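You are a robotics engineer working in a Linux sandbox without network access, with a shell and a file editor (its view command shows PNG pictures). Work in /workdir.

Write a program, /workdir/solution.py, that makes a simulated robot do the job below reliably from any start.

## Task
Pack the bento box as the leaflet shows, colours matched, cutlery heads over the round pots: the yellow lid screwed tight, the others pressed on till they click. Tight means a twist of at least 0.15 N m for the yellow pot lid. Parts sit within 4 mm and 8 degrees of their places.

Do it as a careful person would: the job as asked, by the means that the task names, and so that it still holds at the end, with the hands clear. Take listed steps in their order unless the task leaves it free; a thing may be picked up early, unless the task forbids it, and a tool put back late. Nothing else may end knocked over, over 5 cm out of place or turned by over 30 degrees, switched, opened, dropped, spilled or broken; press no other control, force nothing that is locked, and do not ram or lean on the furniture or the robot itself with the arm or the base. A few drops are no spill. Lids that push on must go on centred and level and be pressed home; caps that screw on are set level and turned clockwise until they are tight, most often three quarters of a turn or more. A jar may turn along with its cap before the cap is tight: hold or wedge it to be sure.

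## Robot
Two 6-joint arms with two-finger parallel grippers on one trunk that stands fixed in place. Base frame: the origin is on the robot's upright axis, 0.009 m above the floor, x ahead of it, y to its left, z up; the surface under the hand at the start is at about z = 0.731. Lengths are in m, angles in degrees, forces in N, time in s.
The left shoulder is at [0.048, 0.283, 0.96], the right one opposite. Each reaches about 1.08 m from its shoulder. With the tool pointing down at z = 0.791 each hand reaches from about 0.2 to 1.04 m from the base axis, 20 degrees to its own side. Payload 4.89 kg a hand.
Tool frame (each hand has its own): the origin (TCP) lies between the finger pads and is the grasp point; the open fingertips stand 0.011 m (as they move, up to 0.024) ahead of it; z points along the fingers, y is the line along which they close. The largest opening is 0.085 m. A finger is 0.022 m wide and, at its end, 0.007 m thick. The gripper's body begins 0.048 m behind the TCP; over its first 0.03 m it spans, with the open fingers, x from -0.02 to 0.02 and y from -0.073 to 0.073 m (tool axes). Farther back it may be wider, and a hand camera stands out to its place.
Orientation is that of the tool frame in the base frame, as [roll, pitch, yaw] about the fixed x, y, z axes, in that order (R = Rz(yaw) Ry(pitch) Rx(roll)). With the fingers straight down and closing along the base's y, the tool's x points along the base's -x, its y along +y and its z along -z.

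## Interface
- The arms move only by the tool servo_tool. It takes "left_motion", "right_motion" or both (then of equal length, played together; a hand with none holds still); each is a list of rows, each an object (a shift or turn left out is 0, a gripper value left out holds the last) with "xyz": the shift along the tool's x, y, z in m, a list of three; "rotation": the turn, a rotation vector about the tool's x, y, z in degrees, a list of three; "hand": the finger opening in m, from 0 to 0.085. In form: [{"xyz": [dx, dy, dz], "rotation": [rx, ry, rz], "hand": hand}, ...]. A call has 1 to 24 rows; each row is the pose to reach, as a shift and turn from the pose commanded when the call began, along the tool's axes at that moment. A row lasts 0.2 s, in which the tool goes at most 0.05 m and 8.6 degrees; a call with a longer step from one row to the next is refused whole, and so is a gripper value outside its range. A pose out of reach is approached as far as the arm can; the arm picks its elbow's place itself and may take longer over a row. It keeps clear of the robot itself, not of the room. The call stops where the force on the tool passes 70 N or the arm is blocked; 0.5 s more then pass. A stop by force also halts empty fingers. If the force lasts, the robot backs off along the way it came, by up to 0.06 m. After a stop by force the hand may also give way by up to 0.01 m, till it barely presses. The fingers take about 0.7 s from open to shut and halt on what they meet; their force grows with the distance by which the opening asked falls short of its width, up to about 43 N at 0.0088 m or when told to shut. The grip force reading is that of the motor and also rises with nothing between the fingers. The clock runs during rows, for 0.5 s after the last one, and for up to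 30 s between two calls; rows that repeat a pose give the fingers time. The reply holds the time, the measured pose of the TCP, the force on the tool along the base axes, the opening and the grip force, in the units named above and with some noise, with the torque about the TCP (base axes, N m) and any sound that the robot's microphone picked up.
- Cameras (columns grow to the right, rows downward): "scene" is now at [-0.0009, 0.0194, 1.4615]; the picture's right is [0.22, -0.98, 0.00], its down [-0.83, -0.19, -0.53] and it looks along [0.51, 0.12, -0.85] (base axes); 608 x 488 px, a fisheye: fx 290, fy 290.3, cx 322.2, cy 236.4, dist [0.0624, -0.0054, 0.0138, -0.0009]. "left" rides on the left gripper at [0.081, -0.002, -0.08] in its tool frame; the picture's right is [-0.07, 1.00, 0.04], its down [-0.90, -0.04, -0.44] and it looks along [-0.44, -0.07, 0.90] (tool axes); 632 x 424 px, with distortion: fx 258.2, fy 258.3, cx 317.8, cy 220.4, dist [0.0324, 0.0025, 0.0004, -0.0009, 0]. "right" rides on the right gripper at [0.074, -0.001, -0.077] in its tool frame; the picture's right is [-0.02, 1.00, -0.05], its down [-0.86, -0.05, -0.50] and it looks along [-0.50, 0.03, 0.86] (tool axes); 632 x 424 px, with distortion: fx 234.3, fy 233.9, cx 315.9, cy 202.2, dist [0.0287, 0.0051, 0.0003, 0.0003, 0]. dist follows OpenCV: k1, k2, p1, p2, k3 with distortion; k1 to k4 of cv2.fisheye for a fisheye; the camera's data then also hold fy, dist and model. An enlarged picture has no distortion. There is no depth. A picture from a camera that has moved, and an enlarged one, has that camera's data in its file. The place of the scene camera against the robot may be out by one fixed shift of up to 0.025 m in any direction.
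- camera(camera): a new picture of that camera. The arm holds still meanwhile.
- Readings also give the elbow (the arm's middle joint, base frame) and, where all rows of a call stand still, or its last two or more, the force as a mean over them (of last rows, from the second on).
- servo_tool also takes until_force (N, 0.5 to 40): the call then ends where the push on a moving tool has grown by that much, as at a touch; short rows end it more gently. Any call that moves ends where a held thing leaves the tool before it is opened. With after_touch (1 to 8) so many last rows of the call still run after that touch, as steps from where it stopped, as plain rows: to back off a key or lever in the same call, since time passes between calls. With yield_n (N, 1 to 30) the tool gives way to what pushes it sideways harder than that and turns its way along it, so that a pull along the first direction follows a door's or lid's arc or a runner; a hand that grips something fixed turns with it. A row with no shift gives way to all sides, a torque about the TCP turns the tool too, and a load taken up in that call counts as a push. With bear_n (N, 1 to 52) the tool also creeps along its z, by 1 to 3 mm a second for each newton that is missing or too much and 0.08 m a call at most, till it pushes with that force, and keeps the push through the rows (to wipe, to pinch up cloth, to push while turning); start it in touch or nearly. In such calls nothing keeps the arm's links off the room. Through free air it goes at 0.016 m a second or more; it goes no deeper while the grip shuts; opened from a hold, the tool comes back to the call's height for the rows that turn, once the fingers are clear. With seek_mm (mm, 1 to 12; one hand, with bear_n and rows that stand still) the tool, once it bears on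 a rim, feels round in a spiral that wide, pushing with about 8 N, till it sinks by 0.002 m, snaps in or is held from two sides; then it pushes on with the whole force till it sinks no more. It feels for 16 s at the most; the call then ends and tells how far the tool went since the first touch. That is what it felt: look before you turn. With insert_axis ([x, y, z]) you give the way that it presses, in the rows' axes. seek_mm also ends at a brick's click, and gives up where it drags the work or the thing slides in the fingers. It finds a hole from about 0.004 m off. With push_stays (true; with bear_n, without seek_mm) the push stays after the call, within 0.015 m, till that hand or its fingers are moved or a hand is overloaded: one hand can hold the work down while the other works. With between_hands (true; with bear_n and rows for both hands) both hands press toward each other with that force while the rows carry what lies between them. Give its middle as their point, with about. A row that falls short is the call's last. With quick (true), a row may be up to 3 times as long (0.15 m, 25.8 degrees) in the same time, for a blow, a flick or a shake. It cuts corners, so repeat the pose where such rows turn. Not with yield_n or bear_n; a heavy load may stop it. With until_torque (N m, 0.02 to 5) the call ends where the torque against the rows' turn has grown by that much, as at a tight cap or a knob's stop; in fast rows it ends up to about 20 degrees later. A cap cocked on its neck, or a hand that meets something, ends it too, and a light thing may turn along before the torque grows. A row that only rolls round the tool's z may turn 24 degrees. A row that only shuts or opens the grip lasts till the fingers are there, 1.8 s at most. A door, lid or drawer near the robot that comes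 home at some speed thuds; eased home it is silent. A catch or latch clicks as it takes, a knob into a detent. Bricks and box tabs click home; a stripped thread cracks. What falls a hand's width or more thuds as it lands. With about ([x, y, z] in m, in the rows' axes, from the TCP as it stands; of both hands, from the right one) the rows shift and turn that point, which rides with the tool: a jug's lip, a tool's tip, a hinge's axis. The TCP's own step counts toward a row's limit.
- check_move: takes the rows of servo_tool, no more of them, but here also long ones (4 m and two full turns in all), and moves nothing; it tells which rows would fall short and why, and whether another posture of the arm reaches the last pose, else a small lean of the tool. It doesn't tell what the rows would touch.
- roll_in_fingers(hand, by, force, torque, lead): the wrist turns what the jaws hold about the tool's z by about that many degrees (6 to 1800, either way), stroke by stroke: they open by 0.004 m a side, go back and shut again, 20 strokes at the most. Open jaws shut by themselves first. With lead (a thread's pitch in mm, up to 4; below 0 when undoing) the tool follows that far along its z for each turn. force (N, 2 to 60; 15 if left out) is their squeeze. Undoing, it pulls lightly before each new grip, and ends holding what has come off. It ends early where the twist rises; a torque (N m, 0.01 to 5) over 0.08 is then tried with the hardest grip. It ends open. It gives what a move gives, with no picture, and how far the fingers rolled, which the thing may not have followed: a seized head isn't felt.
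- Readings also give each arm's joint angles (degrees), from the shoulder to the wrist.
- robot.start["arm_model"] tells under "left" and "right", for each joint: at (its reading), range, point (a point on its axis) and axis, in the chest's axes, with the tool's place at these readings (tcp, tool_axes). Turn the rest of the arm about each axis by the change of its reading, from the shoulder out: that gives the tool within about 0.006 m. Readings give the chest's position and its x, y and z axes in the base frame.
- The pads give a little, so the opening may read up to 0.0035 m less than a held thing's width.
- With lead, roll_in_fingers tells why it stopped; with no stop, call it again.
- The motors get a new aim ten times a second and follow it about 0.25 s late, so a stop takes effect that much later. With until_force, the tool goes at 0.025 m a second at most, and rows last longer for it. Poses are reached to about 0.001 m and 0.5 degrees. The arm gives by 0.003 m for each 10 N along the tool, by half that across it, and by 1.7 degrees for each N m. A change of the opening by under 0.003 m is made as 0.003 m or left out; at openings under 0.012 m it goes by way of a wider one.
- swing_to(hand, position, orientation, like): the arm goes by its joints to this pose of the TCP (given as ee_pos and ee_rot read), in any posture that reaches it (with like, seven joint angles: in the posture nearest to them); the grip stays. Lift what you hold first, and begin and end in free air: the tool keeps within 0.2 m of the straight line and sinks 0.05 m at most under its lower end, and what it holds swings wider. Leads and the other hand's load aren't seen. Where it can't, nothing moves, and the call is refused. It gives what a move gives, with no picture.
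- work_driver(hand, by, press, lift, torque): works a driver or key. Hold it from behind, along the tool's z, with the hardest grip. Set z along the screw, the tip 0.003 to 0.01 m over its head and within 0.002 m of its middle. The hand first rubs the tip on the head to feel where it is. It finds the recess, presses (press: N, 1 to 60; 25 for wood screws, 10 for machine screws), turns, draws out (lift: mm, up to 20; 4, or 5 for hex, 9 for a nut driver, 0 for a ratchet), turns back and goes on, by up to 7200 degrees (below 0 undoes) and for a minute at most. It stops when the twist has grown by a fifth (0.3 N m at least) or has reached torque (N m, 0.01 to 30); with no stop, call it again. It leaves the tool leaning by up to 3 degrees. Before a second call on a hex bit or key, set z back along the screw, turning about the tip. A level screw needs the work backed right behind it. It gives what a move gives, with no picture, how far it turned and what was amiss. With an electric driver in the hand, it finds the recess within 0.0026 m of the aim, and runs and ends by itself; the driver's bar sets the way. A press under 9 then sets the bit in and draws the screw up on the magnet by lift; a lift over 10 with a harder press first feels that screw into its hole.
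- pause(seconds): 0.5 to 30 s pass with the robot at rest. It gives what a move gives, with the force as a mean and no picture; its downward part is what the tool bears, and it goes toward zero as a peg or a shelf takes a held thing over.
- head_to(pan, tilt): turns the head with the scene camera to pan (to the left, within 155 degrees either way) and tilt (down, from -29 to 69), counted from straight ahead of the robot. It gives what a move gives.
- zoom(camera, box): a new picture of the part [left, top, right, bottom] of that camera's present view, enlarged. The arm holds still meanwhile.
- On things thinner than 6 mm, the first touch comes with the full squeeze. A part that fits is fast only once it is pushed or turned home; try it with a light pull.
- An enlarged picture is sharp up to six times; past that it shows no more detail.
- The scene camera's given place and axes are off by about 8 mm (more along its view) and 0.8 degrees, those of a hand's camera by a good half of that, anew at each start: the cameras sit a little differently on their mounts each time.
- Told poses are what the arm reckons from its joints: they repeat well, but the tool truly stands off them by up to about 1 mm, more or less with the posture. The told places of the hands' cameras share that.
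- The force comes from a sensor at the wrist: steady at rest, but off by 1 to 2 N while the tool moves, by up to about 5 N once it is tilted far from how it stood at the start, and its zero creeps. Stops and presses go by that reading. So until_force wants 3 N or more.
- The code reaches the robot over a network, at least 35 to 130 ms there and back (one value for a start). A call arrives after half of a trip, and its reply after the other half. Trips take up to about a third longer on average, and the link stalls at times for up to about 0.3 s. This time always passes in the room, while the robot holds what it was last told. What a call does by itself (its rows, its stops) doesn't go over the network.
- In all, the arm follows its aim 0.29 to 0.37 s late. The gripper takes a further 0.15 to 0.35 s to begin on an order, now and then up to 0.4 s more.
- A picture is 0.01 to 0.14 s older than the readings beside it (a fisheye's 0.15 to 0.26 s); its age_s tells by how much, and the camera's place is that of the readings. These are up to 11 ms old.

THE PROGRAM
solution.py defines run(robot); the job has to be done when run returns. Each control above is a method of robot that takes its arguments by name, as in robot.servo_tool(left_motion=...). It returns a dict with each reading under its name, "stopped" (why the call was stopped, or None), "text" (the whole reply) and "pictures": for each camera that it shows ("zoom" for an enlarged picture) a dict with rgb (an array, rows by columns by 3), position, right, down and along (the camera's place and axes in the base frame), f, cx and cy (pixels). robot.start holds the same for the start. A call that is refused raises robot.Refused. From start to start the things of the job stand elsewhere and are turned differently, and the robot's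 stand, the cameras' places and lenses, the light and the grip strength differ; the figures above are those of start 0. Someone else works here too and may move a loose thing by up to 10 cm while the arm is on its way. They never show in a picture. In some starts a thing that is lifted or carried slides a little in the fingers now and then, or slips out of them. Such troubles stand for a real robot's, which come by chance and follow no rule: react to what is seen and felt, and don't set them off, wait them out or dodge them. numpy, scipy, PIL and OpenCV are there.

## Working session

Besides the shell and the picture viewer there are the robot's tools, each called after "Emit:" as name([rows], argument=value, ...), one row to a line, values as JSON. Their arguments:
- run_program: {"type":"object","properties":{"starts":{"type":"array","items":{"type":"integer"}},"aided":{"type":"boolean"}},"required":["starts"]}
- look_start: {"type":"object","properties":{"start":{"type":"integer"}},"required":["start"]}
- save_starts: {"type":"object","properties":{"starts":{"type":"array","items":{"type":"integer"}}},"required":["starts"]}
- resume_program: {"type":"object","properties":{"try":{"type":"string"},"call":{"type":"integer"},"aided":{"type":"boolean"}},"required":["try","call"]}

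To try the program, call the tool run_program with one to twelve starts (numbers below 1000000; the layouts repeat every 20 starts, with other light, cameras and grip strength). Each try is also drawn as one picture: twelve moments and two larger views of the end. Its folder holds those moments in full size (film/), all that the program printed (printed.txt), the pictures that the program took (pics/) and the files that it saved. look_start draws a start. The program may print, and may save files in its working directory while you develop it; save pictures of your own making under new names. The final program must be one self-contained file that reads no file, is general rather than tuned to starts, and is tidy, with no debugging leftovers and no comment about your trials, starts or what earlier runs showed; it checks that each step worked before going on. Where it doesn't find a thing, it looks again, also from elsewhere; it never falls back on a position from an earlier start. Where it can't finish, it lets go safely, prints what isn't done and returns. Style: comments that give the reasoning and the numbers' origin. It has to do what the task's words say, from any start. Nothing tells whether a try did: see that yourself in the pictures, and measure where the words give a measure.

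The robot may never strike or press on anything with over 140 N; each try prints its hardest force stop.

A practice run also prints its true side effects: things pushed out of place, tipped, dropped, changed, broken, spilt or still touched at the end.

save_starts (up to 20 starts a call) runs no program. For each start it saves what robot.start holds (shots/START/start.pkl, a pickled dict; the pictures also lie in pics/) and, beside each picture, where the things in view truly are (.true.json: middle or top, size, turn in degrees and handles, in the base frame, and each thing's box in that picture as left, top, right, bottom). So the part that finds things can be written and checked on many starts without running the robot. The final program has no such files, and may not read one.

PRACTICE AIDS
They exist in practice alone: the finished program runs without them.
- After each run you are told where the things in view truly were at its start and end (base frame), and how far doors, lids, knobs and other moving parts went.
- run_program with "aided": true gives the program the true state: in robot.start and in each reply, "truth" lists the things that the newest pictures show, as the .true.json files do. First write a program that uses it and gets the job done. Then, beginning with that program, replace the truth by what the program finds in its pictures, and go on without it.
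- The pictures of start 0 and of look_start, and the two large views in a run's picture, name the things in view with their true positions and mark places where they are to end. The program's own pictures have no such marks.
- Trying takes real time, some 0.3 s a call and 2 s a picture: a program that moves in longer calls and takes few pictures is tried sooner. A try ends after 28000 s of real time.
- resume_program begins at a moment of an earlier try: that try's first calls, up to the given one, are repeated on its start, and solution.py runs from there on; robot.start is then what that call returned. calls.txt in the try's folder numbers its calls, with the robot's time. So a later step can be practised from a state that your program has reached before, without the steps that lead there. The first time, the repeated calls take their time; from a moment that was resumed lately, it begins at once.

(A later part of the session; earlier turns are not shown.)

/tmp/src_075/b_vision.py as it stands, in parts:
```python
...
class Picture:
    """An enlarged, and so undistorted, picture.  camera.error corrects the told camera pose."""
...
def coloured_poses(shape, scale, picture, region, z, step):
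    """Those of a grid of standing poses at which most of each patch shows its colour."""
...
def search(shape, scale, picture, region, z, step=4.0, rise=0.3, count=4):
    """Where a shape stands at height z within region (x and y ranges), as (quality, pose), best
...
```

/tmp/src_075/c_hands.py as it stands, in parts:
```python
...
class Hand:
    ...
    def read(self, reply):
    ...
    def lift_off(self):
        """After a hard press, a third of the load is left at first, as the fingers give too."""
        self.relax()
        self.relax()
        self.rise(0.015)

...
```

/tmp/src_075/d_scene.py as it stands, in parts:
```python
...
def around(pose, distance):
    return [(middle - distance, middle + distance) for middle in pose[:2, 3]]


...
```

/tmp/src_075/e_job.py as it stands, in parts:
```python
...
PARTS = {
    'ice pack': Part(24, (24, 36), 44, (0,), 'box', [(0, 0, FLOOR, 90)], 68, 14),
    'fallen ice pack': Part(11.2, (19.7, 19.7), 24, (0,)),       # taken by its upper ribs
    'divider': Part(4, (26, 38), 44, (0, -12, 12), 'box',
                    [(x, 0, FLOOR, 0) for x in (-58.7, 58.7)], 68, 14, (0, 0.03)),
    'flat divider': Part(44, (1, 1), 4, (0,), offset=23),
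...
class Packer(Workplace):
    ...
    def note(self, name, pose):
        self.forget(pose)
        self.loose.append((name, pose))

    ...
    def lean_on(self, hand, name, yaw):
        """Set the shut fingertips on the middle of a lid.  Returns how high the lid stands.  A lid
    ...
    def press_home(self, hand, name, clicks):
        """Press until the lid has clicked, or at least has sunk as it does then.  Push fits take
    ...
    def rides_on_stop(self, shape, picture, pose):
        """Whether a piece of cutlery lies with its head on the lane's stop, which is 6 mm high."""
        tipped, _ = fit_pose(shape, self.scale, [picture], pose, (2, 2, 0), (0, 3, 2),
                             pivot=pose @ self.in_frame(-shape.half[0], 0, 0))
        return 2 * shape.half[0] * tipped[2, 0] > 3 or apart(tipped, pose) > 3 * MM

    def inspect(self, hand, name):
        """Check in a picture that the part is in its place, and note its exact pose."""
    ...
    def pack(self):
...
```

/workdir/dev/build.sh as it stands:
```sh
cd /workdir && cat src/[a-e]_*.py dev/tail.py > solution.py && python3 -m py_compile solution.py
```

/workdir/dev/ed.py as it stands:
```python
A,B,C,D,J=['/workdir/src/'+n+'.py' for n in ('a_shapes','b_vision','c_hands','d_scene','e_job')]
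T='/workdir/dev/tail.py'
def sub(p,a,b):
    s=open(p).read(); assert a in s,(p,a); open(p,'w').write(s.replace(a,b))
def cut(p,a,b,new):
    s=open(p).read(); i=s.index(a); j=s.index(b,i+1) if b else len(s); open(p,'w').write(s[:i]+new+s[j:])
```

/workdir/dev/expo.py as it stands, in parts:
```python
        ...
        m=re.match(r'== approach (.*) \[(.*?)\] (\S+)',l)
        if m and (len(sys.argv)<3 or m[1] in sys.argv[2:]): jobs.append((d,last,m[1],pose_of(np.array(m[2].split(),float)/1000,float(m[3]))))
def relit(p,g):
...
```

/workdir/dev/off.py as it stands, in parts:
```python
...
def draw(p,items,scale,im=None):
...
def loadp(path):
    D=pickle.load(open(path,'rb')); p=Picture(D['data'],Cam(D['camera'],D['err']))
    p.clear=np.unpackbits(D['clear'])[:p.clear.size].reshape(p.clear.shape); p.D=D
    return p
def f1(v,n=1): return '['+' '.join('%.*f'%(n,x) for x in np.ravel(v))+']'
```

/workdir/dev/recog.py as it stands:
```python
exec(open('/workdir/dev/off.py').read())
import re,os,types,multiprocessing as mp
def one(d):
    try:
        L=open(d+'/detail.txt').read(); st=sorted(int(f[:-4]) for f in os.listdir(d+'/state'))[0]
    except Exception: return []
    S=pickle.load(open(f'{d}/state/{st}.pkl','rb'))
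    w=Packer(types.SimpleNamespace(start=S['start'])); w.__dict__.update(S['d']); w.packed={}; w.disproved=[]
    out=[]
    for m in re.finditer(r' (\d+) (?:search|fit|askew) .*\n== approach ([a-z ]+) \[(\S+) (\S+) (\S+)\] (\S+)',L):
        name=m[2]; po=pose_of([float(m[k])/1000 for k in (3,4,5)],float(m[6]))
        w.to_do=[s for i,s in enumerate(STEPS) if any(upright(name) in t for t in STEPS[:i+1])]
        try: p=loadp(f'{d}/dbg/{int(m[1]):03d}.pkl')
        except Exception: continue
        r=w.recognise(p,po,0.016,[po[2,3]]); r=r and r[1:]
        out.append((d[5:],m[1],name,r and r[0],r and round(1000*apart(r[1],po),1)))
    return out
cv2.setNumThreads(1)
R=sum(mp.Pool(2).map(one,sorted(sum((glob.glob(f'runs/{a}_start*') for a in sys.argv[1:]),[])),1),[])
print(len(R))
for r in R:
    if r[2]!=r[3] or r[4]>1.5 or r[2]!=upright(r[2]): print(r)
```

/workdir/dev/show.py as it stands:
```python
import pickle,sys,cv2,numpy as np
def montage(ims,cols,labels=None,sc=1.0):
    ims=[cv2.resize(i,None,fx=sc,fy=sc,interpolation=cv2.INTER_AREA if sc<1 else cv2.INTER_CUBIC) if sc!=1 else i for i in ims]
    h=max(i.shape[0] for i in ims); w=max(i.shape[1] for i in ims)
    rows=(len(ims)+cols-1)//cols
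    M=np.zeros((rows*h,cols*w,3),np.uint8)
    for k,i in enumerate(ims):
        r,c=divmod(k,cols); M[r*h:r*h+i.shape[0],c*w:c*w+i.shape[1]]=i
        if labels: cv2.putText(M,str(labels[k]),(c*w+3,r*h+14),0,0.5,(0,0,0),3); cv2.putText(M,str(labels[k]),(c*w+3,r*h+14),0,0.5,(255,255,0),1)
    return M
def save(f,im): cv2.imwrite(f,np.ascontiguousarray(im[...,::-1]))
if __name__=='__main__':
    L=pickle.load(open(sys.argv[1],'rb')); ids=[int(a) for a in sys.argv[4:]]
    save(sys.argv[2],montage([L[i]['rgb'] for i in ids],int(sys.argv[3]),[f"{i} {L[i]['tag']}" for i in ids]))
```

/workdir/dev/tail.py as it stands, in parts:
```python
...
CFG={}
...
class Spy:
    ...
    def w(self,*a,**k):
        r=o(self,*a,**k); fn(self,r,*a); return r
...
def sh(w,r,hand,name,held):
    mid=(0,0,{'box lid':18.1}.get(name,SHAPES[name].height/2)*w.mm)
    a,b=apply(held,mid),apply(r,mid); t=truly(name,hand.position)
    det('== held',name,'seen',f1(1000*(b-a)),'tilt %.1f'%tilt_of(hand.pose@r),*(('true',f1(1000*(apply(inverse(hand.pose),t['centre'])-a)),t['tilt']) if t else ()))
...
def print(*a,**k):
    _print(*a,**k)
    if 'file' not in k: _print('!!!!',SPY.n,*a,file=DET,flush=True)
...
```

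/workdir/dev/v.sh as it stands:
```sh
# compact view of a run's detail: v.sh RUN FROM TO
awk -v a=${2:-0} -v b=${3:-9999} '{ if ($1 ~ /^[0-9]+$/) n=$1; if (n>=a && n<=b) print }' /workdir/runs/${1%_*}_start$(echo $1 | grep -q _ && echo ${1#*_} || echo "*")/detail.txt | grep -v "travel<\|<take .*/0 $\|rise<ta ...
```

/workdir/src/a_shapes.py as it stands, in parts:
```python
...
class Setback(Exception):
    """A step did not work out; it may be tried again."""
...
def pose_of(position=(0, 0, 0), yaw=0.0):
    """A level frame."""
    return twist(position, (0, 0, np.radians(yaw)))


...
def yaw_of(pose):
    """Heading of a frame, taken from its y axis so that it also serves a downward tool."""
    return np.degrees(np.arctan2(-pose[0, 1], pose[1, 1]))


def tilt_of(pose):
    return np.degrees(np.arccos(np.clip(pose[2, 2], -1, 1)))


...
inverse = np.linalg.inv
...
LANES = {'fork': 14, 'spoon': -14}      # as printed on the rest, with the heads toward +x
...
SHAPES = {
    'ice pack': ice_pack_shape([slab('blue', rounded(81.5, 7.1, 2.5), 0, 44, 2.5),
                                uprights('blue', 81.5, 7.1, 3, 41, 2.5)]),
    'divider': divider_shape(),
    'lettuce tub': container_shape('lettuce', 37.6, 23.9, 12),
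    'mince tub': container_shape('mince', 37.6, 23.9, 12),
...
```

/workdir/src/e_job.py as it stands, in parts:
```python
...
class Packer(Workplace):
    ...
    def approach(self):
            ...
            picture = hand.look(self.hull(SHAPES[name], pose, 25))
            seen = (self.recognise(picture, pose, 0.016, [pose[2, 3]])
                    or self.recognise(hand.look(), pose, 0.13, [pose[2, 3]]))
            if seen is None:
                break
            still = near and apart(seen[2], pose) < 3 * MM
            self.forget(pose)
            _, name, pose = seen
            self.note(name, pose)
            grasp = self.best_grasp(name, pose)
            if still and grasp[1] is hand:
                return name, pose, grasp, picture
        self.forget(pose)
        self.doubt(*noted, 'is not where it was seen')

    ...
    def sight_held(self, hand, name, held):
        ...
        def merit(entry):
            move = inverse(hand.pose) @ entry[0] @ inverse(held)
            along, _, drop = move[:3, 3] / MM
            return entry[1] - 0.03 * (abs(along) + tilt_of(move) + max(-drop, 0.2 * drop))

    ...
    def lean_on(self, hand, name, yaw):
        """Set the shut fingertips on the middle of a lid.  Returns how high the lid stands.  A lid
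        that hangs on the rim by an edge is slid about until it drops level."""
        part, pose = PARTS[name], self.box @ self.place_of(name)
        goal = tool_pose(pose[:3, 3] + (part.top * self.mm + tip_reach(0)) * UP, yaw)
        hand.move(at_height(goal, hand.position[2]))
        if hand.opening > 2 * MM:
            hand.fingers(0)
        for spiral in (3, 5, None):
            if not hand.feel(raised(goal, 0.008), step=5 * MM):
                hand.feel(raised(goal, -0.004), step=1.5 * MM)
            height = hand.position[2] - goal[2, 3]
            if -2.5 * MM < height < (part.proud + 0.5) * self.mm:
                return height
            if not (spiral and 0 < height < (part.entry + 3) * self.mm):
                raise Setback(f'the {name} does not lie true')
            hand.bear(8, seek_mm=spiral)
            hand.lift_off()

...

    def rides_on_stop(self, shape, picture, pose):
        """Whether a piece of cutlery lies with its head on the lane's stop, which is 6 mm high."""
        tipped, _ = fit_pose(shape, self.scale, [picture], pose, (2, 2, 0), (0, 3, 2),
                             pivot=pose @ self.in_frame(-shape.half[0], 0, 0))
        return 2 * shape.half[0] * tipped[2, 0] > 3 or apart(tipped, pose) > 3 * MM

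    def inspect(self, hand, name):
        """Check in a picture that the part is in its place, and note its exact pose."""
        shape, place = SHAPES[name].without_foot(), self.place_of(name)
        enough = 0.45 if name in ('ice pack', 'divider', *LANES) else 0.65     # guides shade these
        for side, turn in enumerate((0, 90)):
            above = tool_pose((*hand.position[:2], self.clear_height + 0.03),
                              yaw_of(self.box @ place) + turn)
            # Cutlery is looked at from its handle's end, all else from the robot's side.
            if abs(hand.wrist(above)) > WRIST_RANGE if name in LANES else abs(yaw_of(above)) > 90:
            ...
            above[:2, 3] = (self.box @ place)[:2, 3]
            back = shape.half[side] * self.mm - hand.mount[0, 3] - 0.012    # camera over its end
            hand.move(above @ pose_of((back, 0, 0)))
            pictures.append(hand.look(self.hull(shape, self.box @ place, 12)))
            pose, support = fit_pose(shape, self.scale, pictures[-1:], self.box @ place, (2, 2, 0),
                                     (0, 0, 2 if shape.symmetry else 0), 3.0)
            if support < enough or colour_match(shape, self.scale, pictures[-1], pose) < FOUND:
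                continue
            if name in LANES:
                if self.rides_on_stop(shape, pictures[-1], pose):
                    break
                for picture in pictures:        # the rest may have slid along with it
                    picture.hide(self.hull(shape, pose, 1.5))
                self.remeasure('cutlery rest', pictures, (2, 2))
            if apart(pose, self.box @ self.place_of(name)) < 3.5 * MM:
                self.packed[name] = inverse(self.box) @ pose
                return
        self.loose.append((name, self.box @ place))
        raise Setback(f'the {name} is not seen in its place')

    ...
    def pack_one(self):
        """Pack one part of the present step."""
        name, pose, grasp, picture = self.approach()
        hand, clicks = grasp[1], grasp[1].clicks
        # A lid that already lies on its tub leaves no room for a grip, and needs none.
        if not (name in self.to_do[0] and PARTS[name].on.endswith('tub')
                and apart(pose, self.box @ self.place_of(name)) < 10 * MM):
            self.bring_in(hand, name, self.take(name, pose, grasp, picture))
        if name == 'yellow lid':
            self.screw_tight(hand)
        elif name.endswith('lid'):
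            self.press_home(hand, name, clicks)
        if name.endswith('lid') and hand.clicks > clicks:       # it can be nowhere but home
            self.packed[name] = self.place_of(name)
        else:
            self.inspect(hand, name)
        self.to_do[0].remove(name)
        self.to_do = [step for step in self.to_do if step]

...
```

```bash
cd /workdir && python3 - <<'E'
exec(open('/workdir/dev/ed.py').read())
sub(J,"return entry[1] - 0.03 * (abs(along) + tilt_of(move) + max(-drop, 0.2 * drop))","return entry[1] - 0.03 * (2 * abs(along) + tilt_of(move) + max(-drop, 0.2 * drop))")
cut(J,"    def rides_on_stop(","    def inspect(","")
sub(J,"""            if name in LANES:
                if self.rides_on_stop(shape, pictures[-1], pose):
                    break
                for picture in pictures:        # the rest may have slid along with it
""","""            if name in LANES:       # the rest may have slid along with it
                for picture in pictures:
""")
sub(J,'''        """Set the shut fingertips on the middle of a lid.  Returns how high the lid stands.  A lid
        that hangs on the rim by an edge is slid about until it drops level."""''','''        """Set the shut fingertips on a part's middle.  Returns how high it stands.  A lid that
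        hangs on the rim, or cutlery that rides on its lane's stop, is slid about until it drops."""''')
sub(J,"""                raise Setback(f'the {name} does not lie true')""","""                self.note(name, pose)
                raise Setback(f'the {name} does not lie true')""")
sub(J,"""            self.press_home(hand, name, clicks)
""","""            self.press_home(hand, name, clicks)
        elif name in LANES:
            self.lean_on(hand, name, yaw_of(hand.pose))
            hand.lift_off()
""")
E
awk 'length>100' src/*.py; cat > dev/x_stop.py <<'E'
# lay cutlery off its place along the lane, once each
def stage(shifts):
    keep={n:(PARTS[n].places,PARTS[n].proud) for n in shifts}
    _si=Packer.set_in
    def si(self,hand,name,held):
        P=PARTS[name]
        if name in shifts:
            dx,dy=shifts.pop(name); x,y,z,a=P.places[0]; P.places,P.proud=[(x+dx,y+dy,z,a)],7.5
        try: _si(self,hand,name,held)
        finally:
            if name in keep: P.places,P.proud=keep[name]
    Packer.set_in=si
stage(CFG['shifts'])
w.pack()
E
echo '{"state":"/workdir/runs/075_start217/state/437.pkl","exec":"/workdir/dev/x_stop.py","shifts":{"fork":[3.5,0],"spoon":[-3,0]}}' > dev/cfg.json; sh dev/build.sh
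```

```text
(no output)
```

Emit:
resume_program(try="075_start217", call=437)

```text
start 217: the program ran to its end; ended at 1075 s after 149 calls; force stops 0; side effects: none; picture: runs/076_start217/film.png
truly, at the start (base frame, m): bento box middle [0.604, -0.027, 0.784], turned -8.0 degrees; ice pack middle [0.39, -0.081, 0.77], turned -143.0 degrees; divider middle [0.638, -0.278, 0.775], turned 122.0 degrees; divider middle [0.67, -0.259, 0.775], turned 122.0 degrees; lettuce tub middle [0.517, -0.269, 0.767], turned -78.0 degrees; mince tub middle [0.326, -0.298, 0.767], turned -48.0 degrees; salsa pot middle [0.483, -0.44, 0.767], turned 44.0 degrees; dressing pot middle [0.361, -0.424, 0.767], turned -156.0 degrees; travel fork middle [0.375, 0.35, 0.752], turned 78.0 degrees; travel spoon middle [0.33, 0.104, 0.752], turned -89.0 degrees; cutlery rest middle [0.461, 0.242, 0.754], turned -98.0 degrees; green tub lid middle [0.568, -0.393, 0.753], turned -85.0 degrees; brown tub lid middle [0.41, -0.268, 0.753], turned -65.0 degrees; red pot lid middle [0.559, -0.578, 0.753], turned -57.0 degrees; yellow pot lid middle [0.766, -0.399, 0.753], turned -86.0 degrees; bento lid middle [0.658, 0.295, 0.766], turned 163.0 degrees
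truly, at the end (base frame, m): bento box middle [0.605, -0.027, 0.784], turned -9.0 degrees; ice pack middle [0.605, -0.028, 0.774], turned -9.0 degrees; divider middle [0.665, -0.037, 0.774], turned 172.0 degrees; divider middle [0.545, -0.019, 0.774], turned 171.0 degrees; lettuce tub middle [0.552, 0.025, 0.771], turned -9.0 degrees; travel fork middle [0.608, -0.013, 0.809], turned -9.0 degrees; travel spoon middle [0.603, -0.042, 0.809], turned -8.0 degrees; cutlery rest middle [0.606, -0.028, 0.803], turned -9.0 degrees; green tub lid middle [0.552, 0.025, 0.788], turned -8.0 degrees; brown tub lid middle [0.539, -0.062, 0.788], turned -8.0 degrees; yellow pot lid middle [0.659, -0.08, 0.788], turned 75.0 degrees; bento lid middle [0.605, -0.027, 0.831], turned 172.0 degrees
the spoon does not lie true; trying again
left: [] calls 586 cpu 6
```

```bash
cd /workdir && grep -E "lean|== lower|!!!!|fit inspect|seek" runs/076_start217/detail.txt | cut -c1-330
```

```text
== lower fork True off [-0.6 -0.4 -4.9] [0.2 -0.2 -0.2]
461 l move<lean_on 2  p [605.4 -11.0 863.9] [179.8 -0.4 172.1] F [-0.3 0.1 0.5] T [-0.03 -0.03 0.01] w 15.0/0 
462 l fingers<lean_on 2  p [605.4 -11.1 863.9] [179.8 0.1 172.1] F [0.3 -0.4 1.0] T [0.05 0.05 0.00] w 0.0/26 
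463 l feel<lean_on 4 {'until_force': 4.0} p [605.2 -11.7 845.3] [-179.8 0.2 172.1] F [0.7 -0.6 0.7] T [0.07 0.11 -0.02] w 0.0/27 
464 l feel<lean_on 8 {'until_force': 4.0} p [605.5 -12.0 840.9] [-179.8 0.2 172.1] F [-0.1 -0.4 1.7] T [0.04 0.02 0.00] w 0.0/27 stopped in row 6 (
465 l bear<lean_on 8 {'bear_n': 8, 'seek_mm': 3} p [601.1 -10.5 837.2] [-179.9 -0.1 171.9] F [-1.4 -1.7 9.6] T [-0.14 0.00 -0.01] w 0.0/25 the left tool went since the first touch: [-0.0042, 0.0016, -0.0033]
466 l relax<lift_off<lean_on 3  p [600.7 -10.3 837.3] [179.9 -0.2 171.9] F [0.4 0.4 3.5] T [-0.03 0.03 0.00] w 0.0/25 
467 l relax<lift_off<lean_on 3  p [600.8 -10.3 837.4] [179.9 -0.3 171.9] F [0.2 0.0 0.8] T [-0.02 0.03 0.01] w 0.0/27 
469 l feel<lean_on 2 {'until_force': 4.0} p [604.5 -11.7 845.5] [179.9 -0.3 171.9] F [0.2 0.5 0.4] T [-0.10 0.04 0.02] w 0.0/27 
470 l feel<lean_on 9 {'until_force': 4.0} p [604.9 -12.0 837.4] [179.9 -0.3 171.9] F [0.7 -0.1 1.5] T [-0.02 0.12 0.00] w 0.0/24 stopped in row 9 (
== lean fork -0.0
    476 fit inspect fork 0.81 d [-1.2 1.5 0.0] [0.0 0.0 0.1] at [607.1 -10.2 804.0] -8.1
== lower spoon True off [0.4 0.3 -5.5] [-0.2 0.1 0.0]
499 l move<lean_on 2  p [604.0 -39.9 863.7] [179.8 -0.2 171.5] F [0.3 -0.4 0.8] T [0.05 0.09 -0.01] w 15.0/0 
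500 l fingers<lean_on 2  p [604.0 -39.9 863.8] [-179.7 -0.1 171.5] F [0.9 -0.3 0.8] T [0.03 0.16 0.00] w 0.0/27 
501 l feel<lean_on 4 {'until_force': 4.0} p [605.1 -39.3 845.6] [-179.7 -0.1 171.5] F [0.3 0.3 0.3] T [-0.06 0.06 -0.01] w 0.0/27 
502 l feel<lean_on 9 {'until_force': 4.0} p [604.7 -39.4 840.4] [-179.7 -0.2 171.5] F [0.2 0.8 0.9] T [-0.11 0.05 0.04] w 0.0/27 stopped in row 6 (
503 l bear<lean_on 8 {'bear_n': 8, 'seek_mm': 3} p [605.8 -41.4 840.2] [-179.9 0.3 171.2] F [4.1 2.1 8.3] T [0.03 0.13 0.02] w 0.0/25 the left tool went since the first touch: [0.0005, -0.0022, 0.0]
504 l relax<lift_off<lean_on 3  p [604.7 -41.4 840.2] [-179.9 0.3 171.7] F [1.4 0.4 3.6] T [0.11 0.07 0.00] w 0.0/25 
505 l relax<lift_off<lean_on 3  p [604.5 -41.4 840.2] [-179.9 0.2 171.7] F [0.3 -0.3 0.9] T [0.10 0.06 0.01] w 0.0/27 
507 l feel<lean_on 3 {'until_force': 4.0} p [605.0 -39.8 845.2] [-179.9 0.3 171.7] F [0.3 0.4 0.9] T [-0.08 0.04 0.01] w 0.0/26 
508 l feel<lean_on 8 {'until_force': 4.0} p [604.7 -39.8 840.3] [-179.9 0.2 171.7] F [0.2 0.6 1.5] T [-0.07 0.06 -0.01] w 0.0/27 stopped in row 7 (
509 l bear<lean_on 8 {'bear_n': 8, 'seek_mm': 5} p [603.0 -36.6 840.0] [-179.9 -0.2 171.7] F [-0.7 -2.5 8.4] T [-0.11 0.23 0.03] w 0.0/27 the left tool went since the first touch: [-0.0016, 0.0033, 0.0]
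510 l relax<lift_off<lean_on 3  p [603.2 -35.7 840.2] [179.9 -0.2 171.7] F [0.0 -1.0 3.0] T [-0.08 0.06 0.03] w 0.0/27 
511 l relax<lift_off<lean_on 3  p [603.1 -35.6 840.2] [179.8 -0.2 171.7] F [0.0 0.6 0.7] T [-0.10 0.03 0.02] w 0.0/27 
513 l feel<lean_on 3 {'until_force': 4.0} p [604.5 -39.1 845.2] [-179.8 -0.2 171.2] F [-0.1 0.4 0.6] T [-0.08 -0.01 0.01] w 0.0/26 
514 l feel<lean_on 8 {'until_force': 4.0} p [604.7 -39.0 840.1] [-179.7 -0.2 171.2] F [-0.5 -0.2 1.5] T [0.01 -0.03 0.01] w 0.0/27 stopped in row 6 (
!!!! 514 the spoon does not lie true; trying again
== lower spoon True off [-0.3 0.3 2.8] [0.0 -0.2 -0.3]
540 r move<lean_on 2  p [600.2 -44.8 863.7] [-180.0 -0.3 172.1] F [0.3 0.1 -0.2] T [0.01 0.07 0.00] w 15.0/0 
541 r fingers<lean_on 2  p [600.2 -44.8 863.8] [-180.0 -0.3 172.1] F [0.4 0.2 -0.4] T [-0.01 0.09 0.00] w 0.0/27 
542 r feel<lean_on 4 {'until_force': 4.0} p [600.8 -44.6 845.0] [-180.0 -0.3 172.1] F [0.4 0.2 0.2] T [0.00 0.08 0.00] w 0.0/27 
543 r feel<lean_on 8 {'until_force': 4.0} p [601.1 -44.6 840.4] [-180.0 -0.3 172.1] F [0.4 0.4 0.4] T [-0.03 0.06 0.01] w 0.0/27 stopped in row 7 (
544 r bear<lean_on 8 {'bear_n': 8, 'seek_mm': 3} p [603.6 -43.5 837.3] [179.9 -0.2 172.9] F [0.9 2.2 6.2] T [-0.07 0.09 -0.01] w 0.0/25 the right tool went since the first touch: [0.0023, 0.001, -0.003]
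545 r relax<lift_off<lean_on 3  p [603.8 -43.3 837.3] [179.9 -0.1 171.9] F [0.0 0.6 5.2] T [-0.04 0.09 0.02] w 0.0/25 
546 r relax<lift_off<lean_on 3  p [603.8 -43.3 837.4] [179.9 -0.2 171.9] F [0.6 0.6 1.0] T [-0.04 0.10 -0.01] w 0.0/27 
548 r feel<lean_on 2 {'until_force': 4.0} p [600.5 -44.6 845.1] [179.9 -0.2 171.9] F [0.8 -0.6 0.3] T [0.10 0.12 -0.01] w 0.0/26 
549 r feel<lean_on 8 {'until_force': 4.0} p [600.9 -44.3 837.3] [179.9 -0.2 171.9] F [0.4 0.2 0.6] T [0.00 0.06 0.01] w 0.0/25 stopped in row 8 (
== lean spoon -0.1
    555 fit inspect spoon 0.73 d [0.6 -0.8 0.0] [0.0 0.0 0.2] at [602.2 -42.0 804.0] -8.4
== lower box lid True off [-0.5 -0.1 -1.1] [-0.1 0.0 -0.1]
577 l move<lean_on 2  p [603.5 -27.5 882.2] [179.8 0.0 171.6] F [-0.5 0.1 0.0] T [-0.02 -0.04 -0.01] w 19.6/0 
578 l fingers<lean_on<press_home 2  p [603.5 -27.4 882.3] [-179.7 0.1 171.6] F [-0.1 -0.1 -0.6] T [0.01 -0.01 -0.01] w 0.0/28 
579 l feel<lean_on 1 {'until_force': 4.0} p [603.7 -27.6 880.1] [-179.7 0.1 171.6] F [0.3 -0.4 -0.3] T [0.05 0.05 -0.01] w 0.0/28 
580 l feel<lean_on 9 {'until_force': 4.0} p [603.6 -27.6 874.6] [-179.7 0.1 171.6] F [-0.6 -0.7 1.4] T [0.08 -0.06 0.00] w 0.0/28 stopped in row 7 (
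== lean box lid 2.5
!!!! 586 left: [] calls 586 cpu 6
```

```bash
cd /workdir && export OMP_NUM_THREADS=1 OPENBLAS_NUM_THREADS=1 && sed -e 's/^CASES=.*/CASES=[(1.0,(1,1,1)),(1.0,(1.17,1,0.87)),(1.0,(0.87,1,1.13)),(1.0,(0.89,1,0.89)),(1.0,(1.13,1,1.13))]/' -e 's/if m and (len/if m and m[1] in MED and (len/' dev/expo.py > dev/cast.py && time python3 dev/cast.py 075 && time python3 dev/recog.py 064 075
```

```text
lettuce tub   11  0 1.00 0.1 |  0 0.93 0.1 |  0 1.00 0.1 |  0 1.00 0.1 |  0 1.00 0.1 075_214:193
mince tub     11  0 1.00 0.1 |  0 1.00 0.1 |  0 0.99 0.1 |  0 1.00 0.1 |  0 1.00 0.1 075_217:192
salsa pot     12  0 0.70 0.1 |  0 0.70 0.1 |  0 0.70 0.1 |  0 0.70 0.1 |  0 0.70 0.1 075_204:145
dressing pot  11  0 0.93 0.2 |  0 0.93 0.2 |  0 0.93 0.2 |  0 0.93 0.2 |  0 0.93 0.2 075_219:279
green lid     11  0 0.98 0.2 |  0 0.98 0.2 |  0 1.00 0.2 |  0 1.00 0.2 |  0 0.98 0.2 075_201:315
brown lid     12  0 0.94 0.1 |  0 0.90 0.2 |  0 0.91 0.2 |  0 0.93 0.2 |  0 0.89 0.2 075_208:380
red lid       12  0 0.95 0.2 |  0 0.95 0.1 |  0 0.91 0.2 |  0 0.93 0.2 |  0 0.93 0.2 075_201:345
yellow lid    12  0 1.00 0.2 |  0 1.00 0.2 |  0 1.00 0.2 |  0 1.00 0.2 |  0 1.00 0.2 075_201:247
ice pack      11  0 0.77 0.1 |  0 0.81 0.3 |  0 0.74 0.4 |  0 0.78 0.1 |  0 0.74 0.4 075_214:56
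divider       24  0 0.77 7.8 |  0 0.75 7.8 |  0 0.77 7.8 |  0 0.75 7.8 |  0 0.75 7.8 075_219:172
cutlery rest  11  0 0.91 0.1 |  0 0.91 0.1 |  0 0.91 0.1 |  0 0.91 0.1 |  0 0.91 0.1 075_219:468
box lid       11  0 0.97 0.1 |  0 0.91 0.1 |  0 0.95 0.1 |  0 0.97 0.1 |  0 0.96 0.1 075_214:494
spoon         12  0 0.88 0.2 |  1 0.48 0.2 |  0 0.88 0.2 |  0 0.88 0.2 |  1 0.47 0.2 075_217:469
fork          12  0 0.90 0.2 |  0 0.91 0.2 |  0 0.89 0.2 |  0 0.89 0.2 |  0 0.91 0.2 075_214:466
365
('075_start219', '121', 'divider', 'divider', np.float64(7.8))
real	0m44.400s
user	1m21.241s
sys	0m3.986s

real	0m43.483s
user	1m21.623s
sys	0m2.144s
```

```bash
cd /workdir && W=150 sh dev/v.sh 075_219 112 135 | cut -c1-150 | head -30; cat > /tmp/t.py <<'E'
exec(open('/workdir/dev/off.py').read())
def relit(p,g):
    q=Picture(dict(p.D['data'],rgb=np.clip(p.D['data']['rgb']*np.array(g),0,255).astype(np.uint8)),p.camera); q.clear=p.clear; return q
import re
ims=[]
for run,n,g in (('075_start217',469,(1.17,1,0.87)),('075_start219',121,(1,1,1))):
    L=open(f'/workdir/runs/{run}/detail.txt').read()
    m=re.search(r' %d (?:search|fit|askew) .*\n== approach ([a-z ]+) \[(.*?)\] (\S+)'%n,L)
    pose=pose_of(np.array(m[2].split(),float)/1000,float(m[3])); p=loadp(f'/workdir/runs/{run}/dbg/{n}.pkl'); s=p.D['fits'][0][1]; sh=SHAPES[m[1]]
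    q=relit(p,g); r=search(sh,s,q,around(pose,0.016),pose[2,3])
    print(len(coloured_poses(sh,s,q,around(pose,0.016),pose[2,3],min(4,1.2*sh.half.min()))),[(round(a,2),f1(1000*(inverse(pose)@b)[:2,3]),round(yaw_of(inverse(pose)@b))) for a,b in r])
    ims+=[draw(q,[(sh,r[0][1])],s),draw(q,[(sh,pose)],s)]
h=max(i.shape[0] for i in ims); w=max(i.shape[1] for i in ims)
ims=[np.pad(i,((0,h-i.shape[0]),(0,w-i.shape[1]),(0,0))) for i in ims]
cv2.imwrite('/tmp/m.png',np.vstack([np.hstack(ims[:2]),np.hstack(ims[2:])])[...,::-1])
E
python3 /tmp/t.py
```

```text
 112 search divider [0.84 0.81 0.81 0.67 0.54 0.39] [601.4 -227.9 742.3] 105.3
== approach divider [601.4 -227.9 742.3] 105.3 merit 8.3 room 28.6
 115 fit take divider 0.73 d [4.4 -0.0 0.0] [0.0 0.0 -0.1] at [600.2 -223.6 742.3] 105.2
!!!! 115 the divider is no longer where it was seen; trying again
116 r move<withdraw 5 p [601.4 -227.8 829.4] [-179.8 0.2 105.1] F [-0.1 0.3 -0.8] T [-0.05 0.00 -0.02] w 15.6/0 
117 r move<rise<withdraw 3 p [601.2 -228.0 853.4] [-179.8 0.2 105.1] F [-0.1 0.6 -1.0] T [-0.10 -0.01 -0.01] w 15.6/0 
 119 search divider [0.97 0.96 0.92 0.77 0.39 0.32] [600.6 -225.3 741.2] 105.2
 121 search divider [0.67 0.67 0.67 0.54 0.41] [600.6 -223.6 742.3] 105.2
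== approach divider [600.6 -223.6 742.3] 105.2 merit 8.3 room 28.6
 124 fit take divider 0.82 d [-0.1 0.3 0.0] [0.0 0.0 -0.1] at [600.3 -223.7 742.3] 105.2
 121 fit take divider 0.87 d [-4.5 -0.0 -4.0] [0.0 0.0 0.2] at [601.5 -228.1 738.3] 105.4
126 r fingers<grips<take 2 p [601.4 -227.7 788.9] [-180.0 0.0 105.0] F [0.3 0.5 0.0] T [-0.08 0.05 0.00] w 3.9/41 
127 r move<rise<lift 5 p [601.7 -227.7 808.7] [-180.0 0.0 105.0] F [0.3 0.5 -1.1] T [-0.08 0.04 -0.02] w 3.9/40 
128 r move<lift<bring_in 7 p [601.5 -227.6 882.0] [-180.0 0.0 105.0] F [0.1 0.5 -0.9] T [-0.07 0.02 -0.01] w 3.9/41 
 130 fit find_box box 1.00 d [0.0 0.2 0.1] [0.0 0.0 0.0] at [532.7 -31.7 736.9] -116.5
 130 fit remeasure ribs 0.96 d [-0.1 -0.0 0.0] [0.0 0.0 -0.1] at [532.8 -31.5 740.8] -26.3
 131 fit held divider 0.84 d [-0.4 0.3 0.2] [0.1 0.0 0.0] at [494.2 -42.3 832.7] -116.6
 131 fit held divider 0.84 d [0.1 0.3 0.8] [0.1 0.0 0.0] at [494.0 -42.8 833.2] -116.6
 131 fit held divider 0.67 d [0.1 0.4 -7.8] [-0.1 -0.0 -0.1] at [494.1 -42.9 819.7] -116.7
 131 fit held divider 0.67 d [0.1 0.4 -3.0] [-0.1 -0.0 -0.1] at [494.1 -42.9 819.5] -116.7
 131 fit held divider 0.67 d [0.1 0.4 1.8] [-0.1 -0.0 -0.1] at [494.1 -42.8 819.3] -116.7
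 131 fit held divider 1.00 d [3.5 0.1 7.1] [0.0 0.1 -0.2] at [492.2 -45.8 835.6] -116.8
 131 fit held divider 0.88 d [-4.6 0.7 -2.6] [0.0 0.5 -0.0] at [499.1 -33.4 825.9] -116.6
 131 fit held divider 0.67 d [-3.1 0.2 3.8] [-0.0 -0.0 -0.2] at [492.7 -45.2 832.3] -116.8
== held divider seen [-0.4 -0.2 -0.2] tilt 0.2
132 r move<set_in<bring_in 6 p [557.9 20.5 882.7] [-179.9 0.0 -116.6] F [-0.4 -0.3 -0.7] T [0.04 -0.05 0.00] w 3.9/41 
133 r feel<lower 5 p [558.2 20.3 863.3] [-179.9 0.0 -116.6] F [0.1 0.4 -0.2] T [-0.06 0.02 0.01] w 3.9/41 
134 r feel<set_down<lower 24 p [558.3 21.2 830.1] [-179.9 -0.1 -116.6] F [-0.1 0.1 0.7] T [-0.10 0.04 0.00] w 3.9/41 stopped in row 24 
135 r move<lower 3 p [559.3 21.0 833.9] [179.6 0.0 -116.0] F [0.1 0.6 -0.8] T [-0.10 0.01 -0.02] w 3.9/41 
2622 [(np.float64(0.48), '[0.6 3.0]', -3), (np.float64(0.47), '[0.5 3.0]', -2), (np.float64(0.46), '[5.5 0.1]', 0), (np.float64(0.39), '[-1.0 0.0]', -179), (np.float64(0.36), '[-2.3 3.1]', -2), (np.float64(0.22), '[18.7 -0.4]', 173)]
42 [(np.float64(0.79), '[-7.8 0.1]', 0), (np.float64(0.79), '[-7.8 0.1]', 0), (np.float64(0.79), '[-7.8 0.1]', 0), (np.float64(0.67), '[0.1 0.0]', 0), (np.float64(0.39), '[11.1 -0.0]', 0)]
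```

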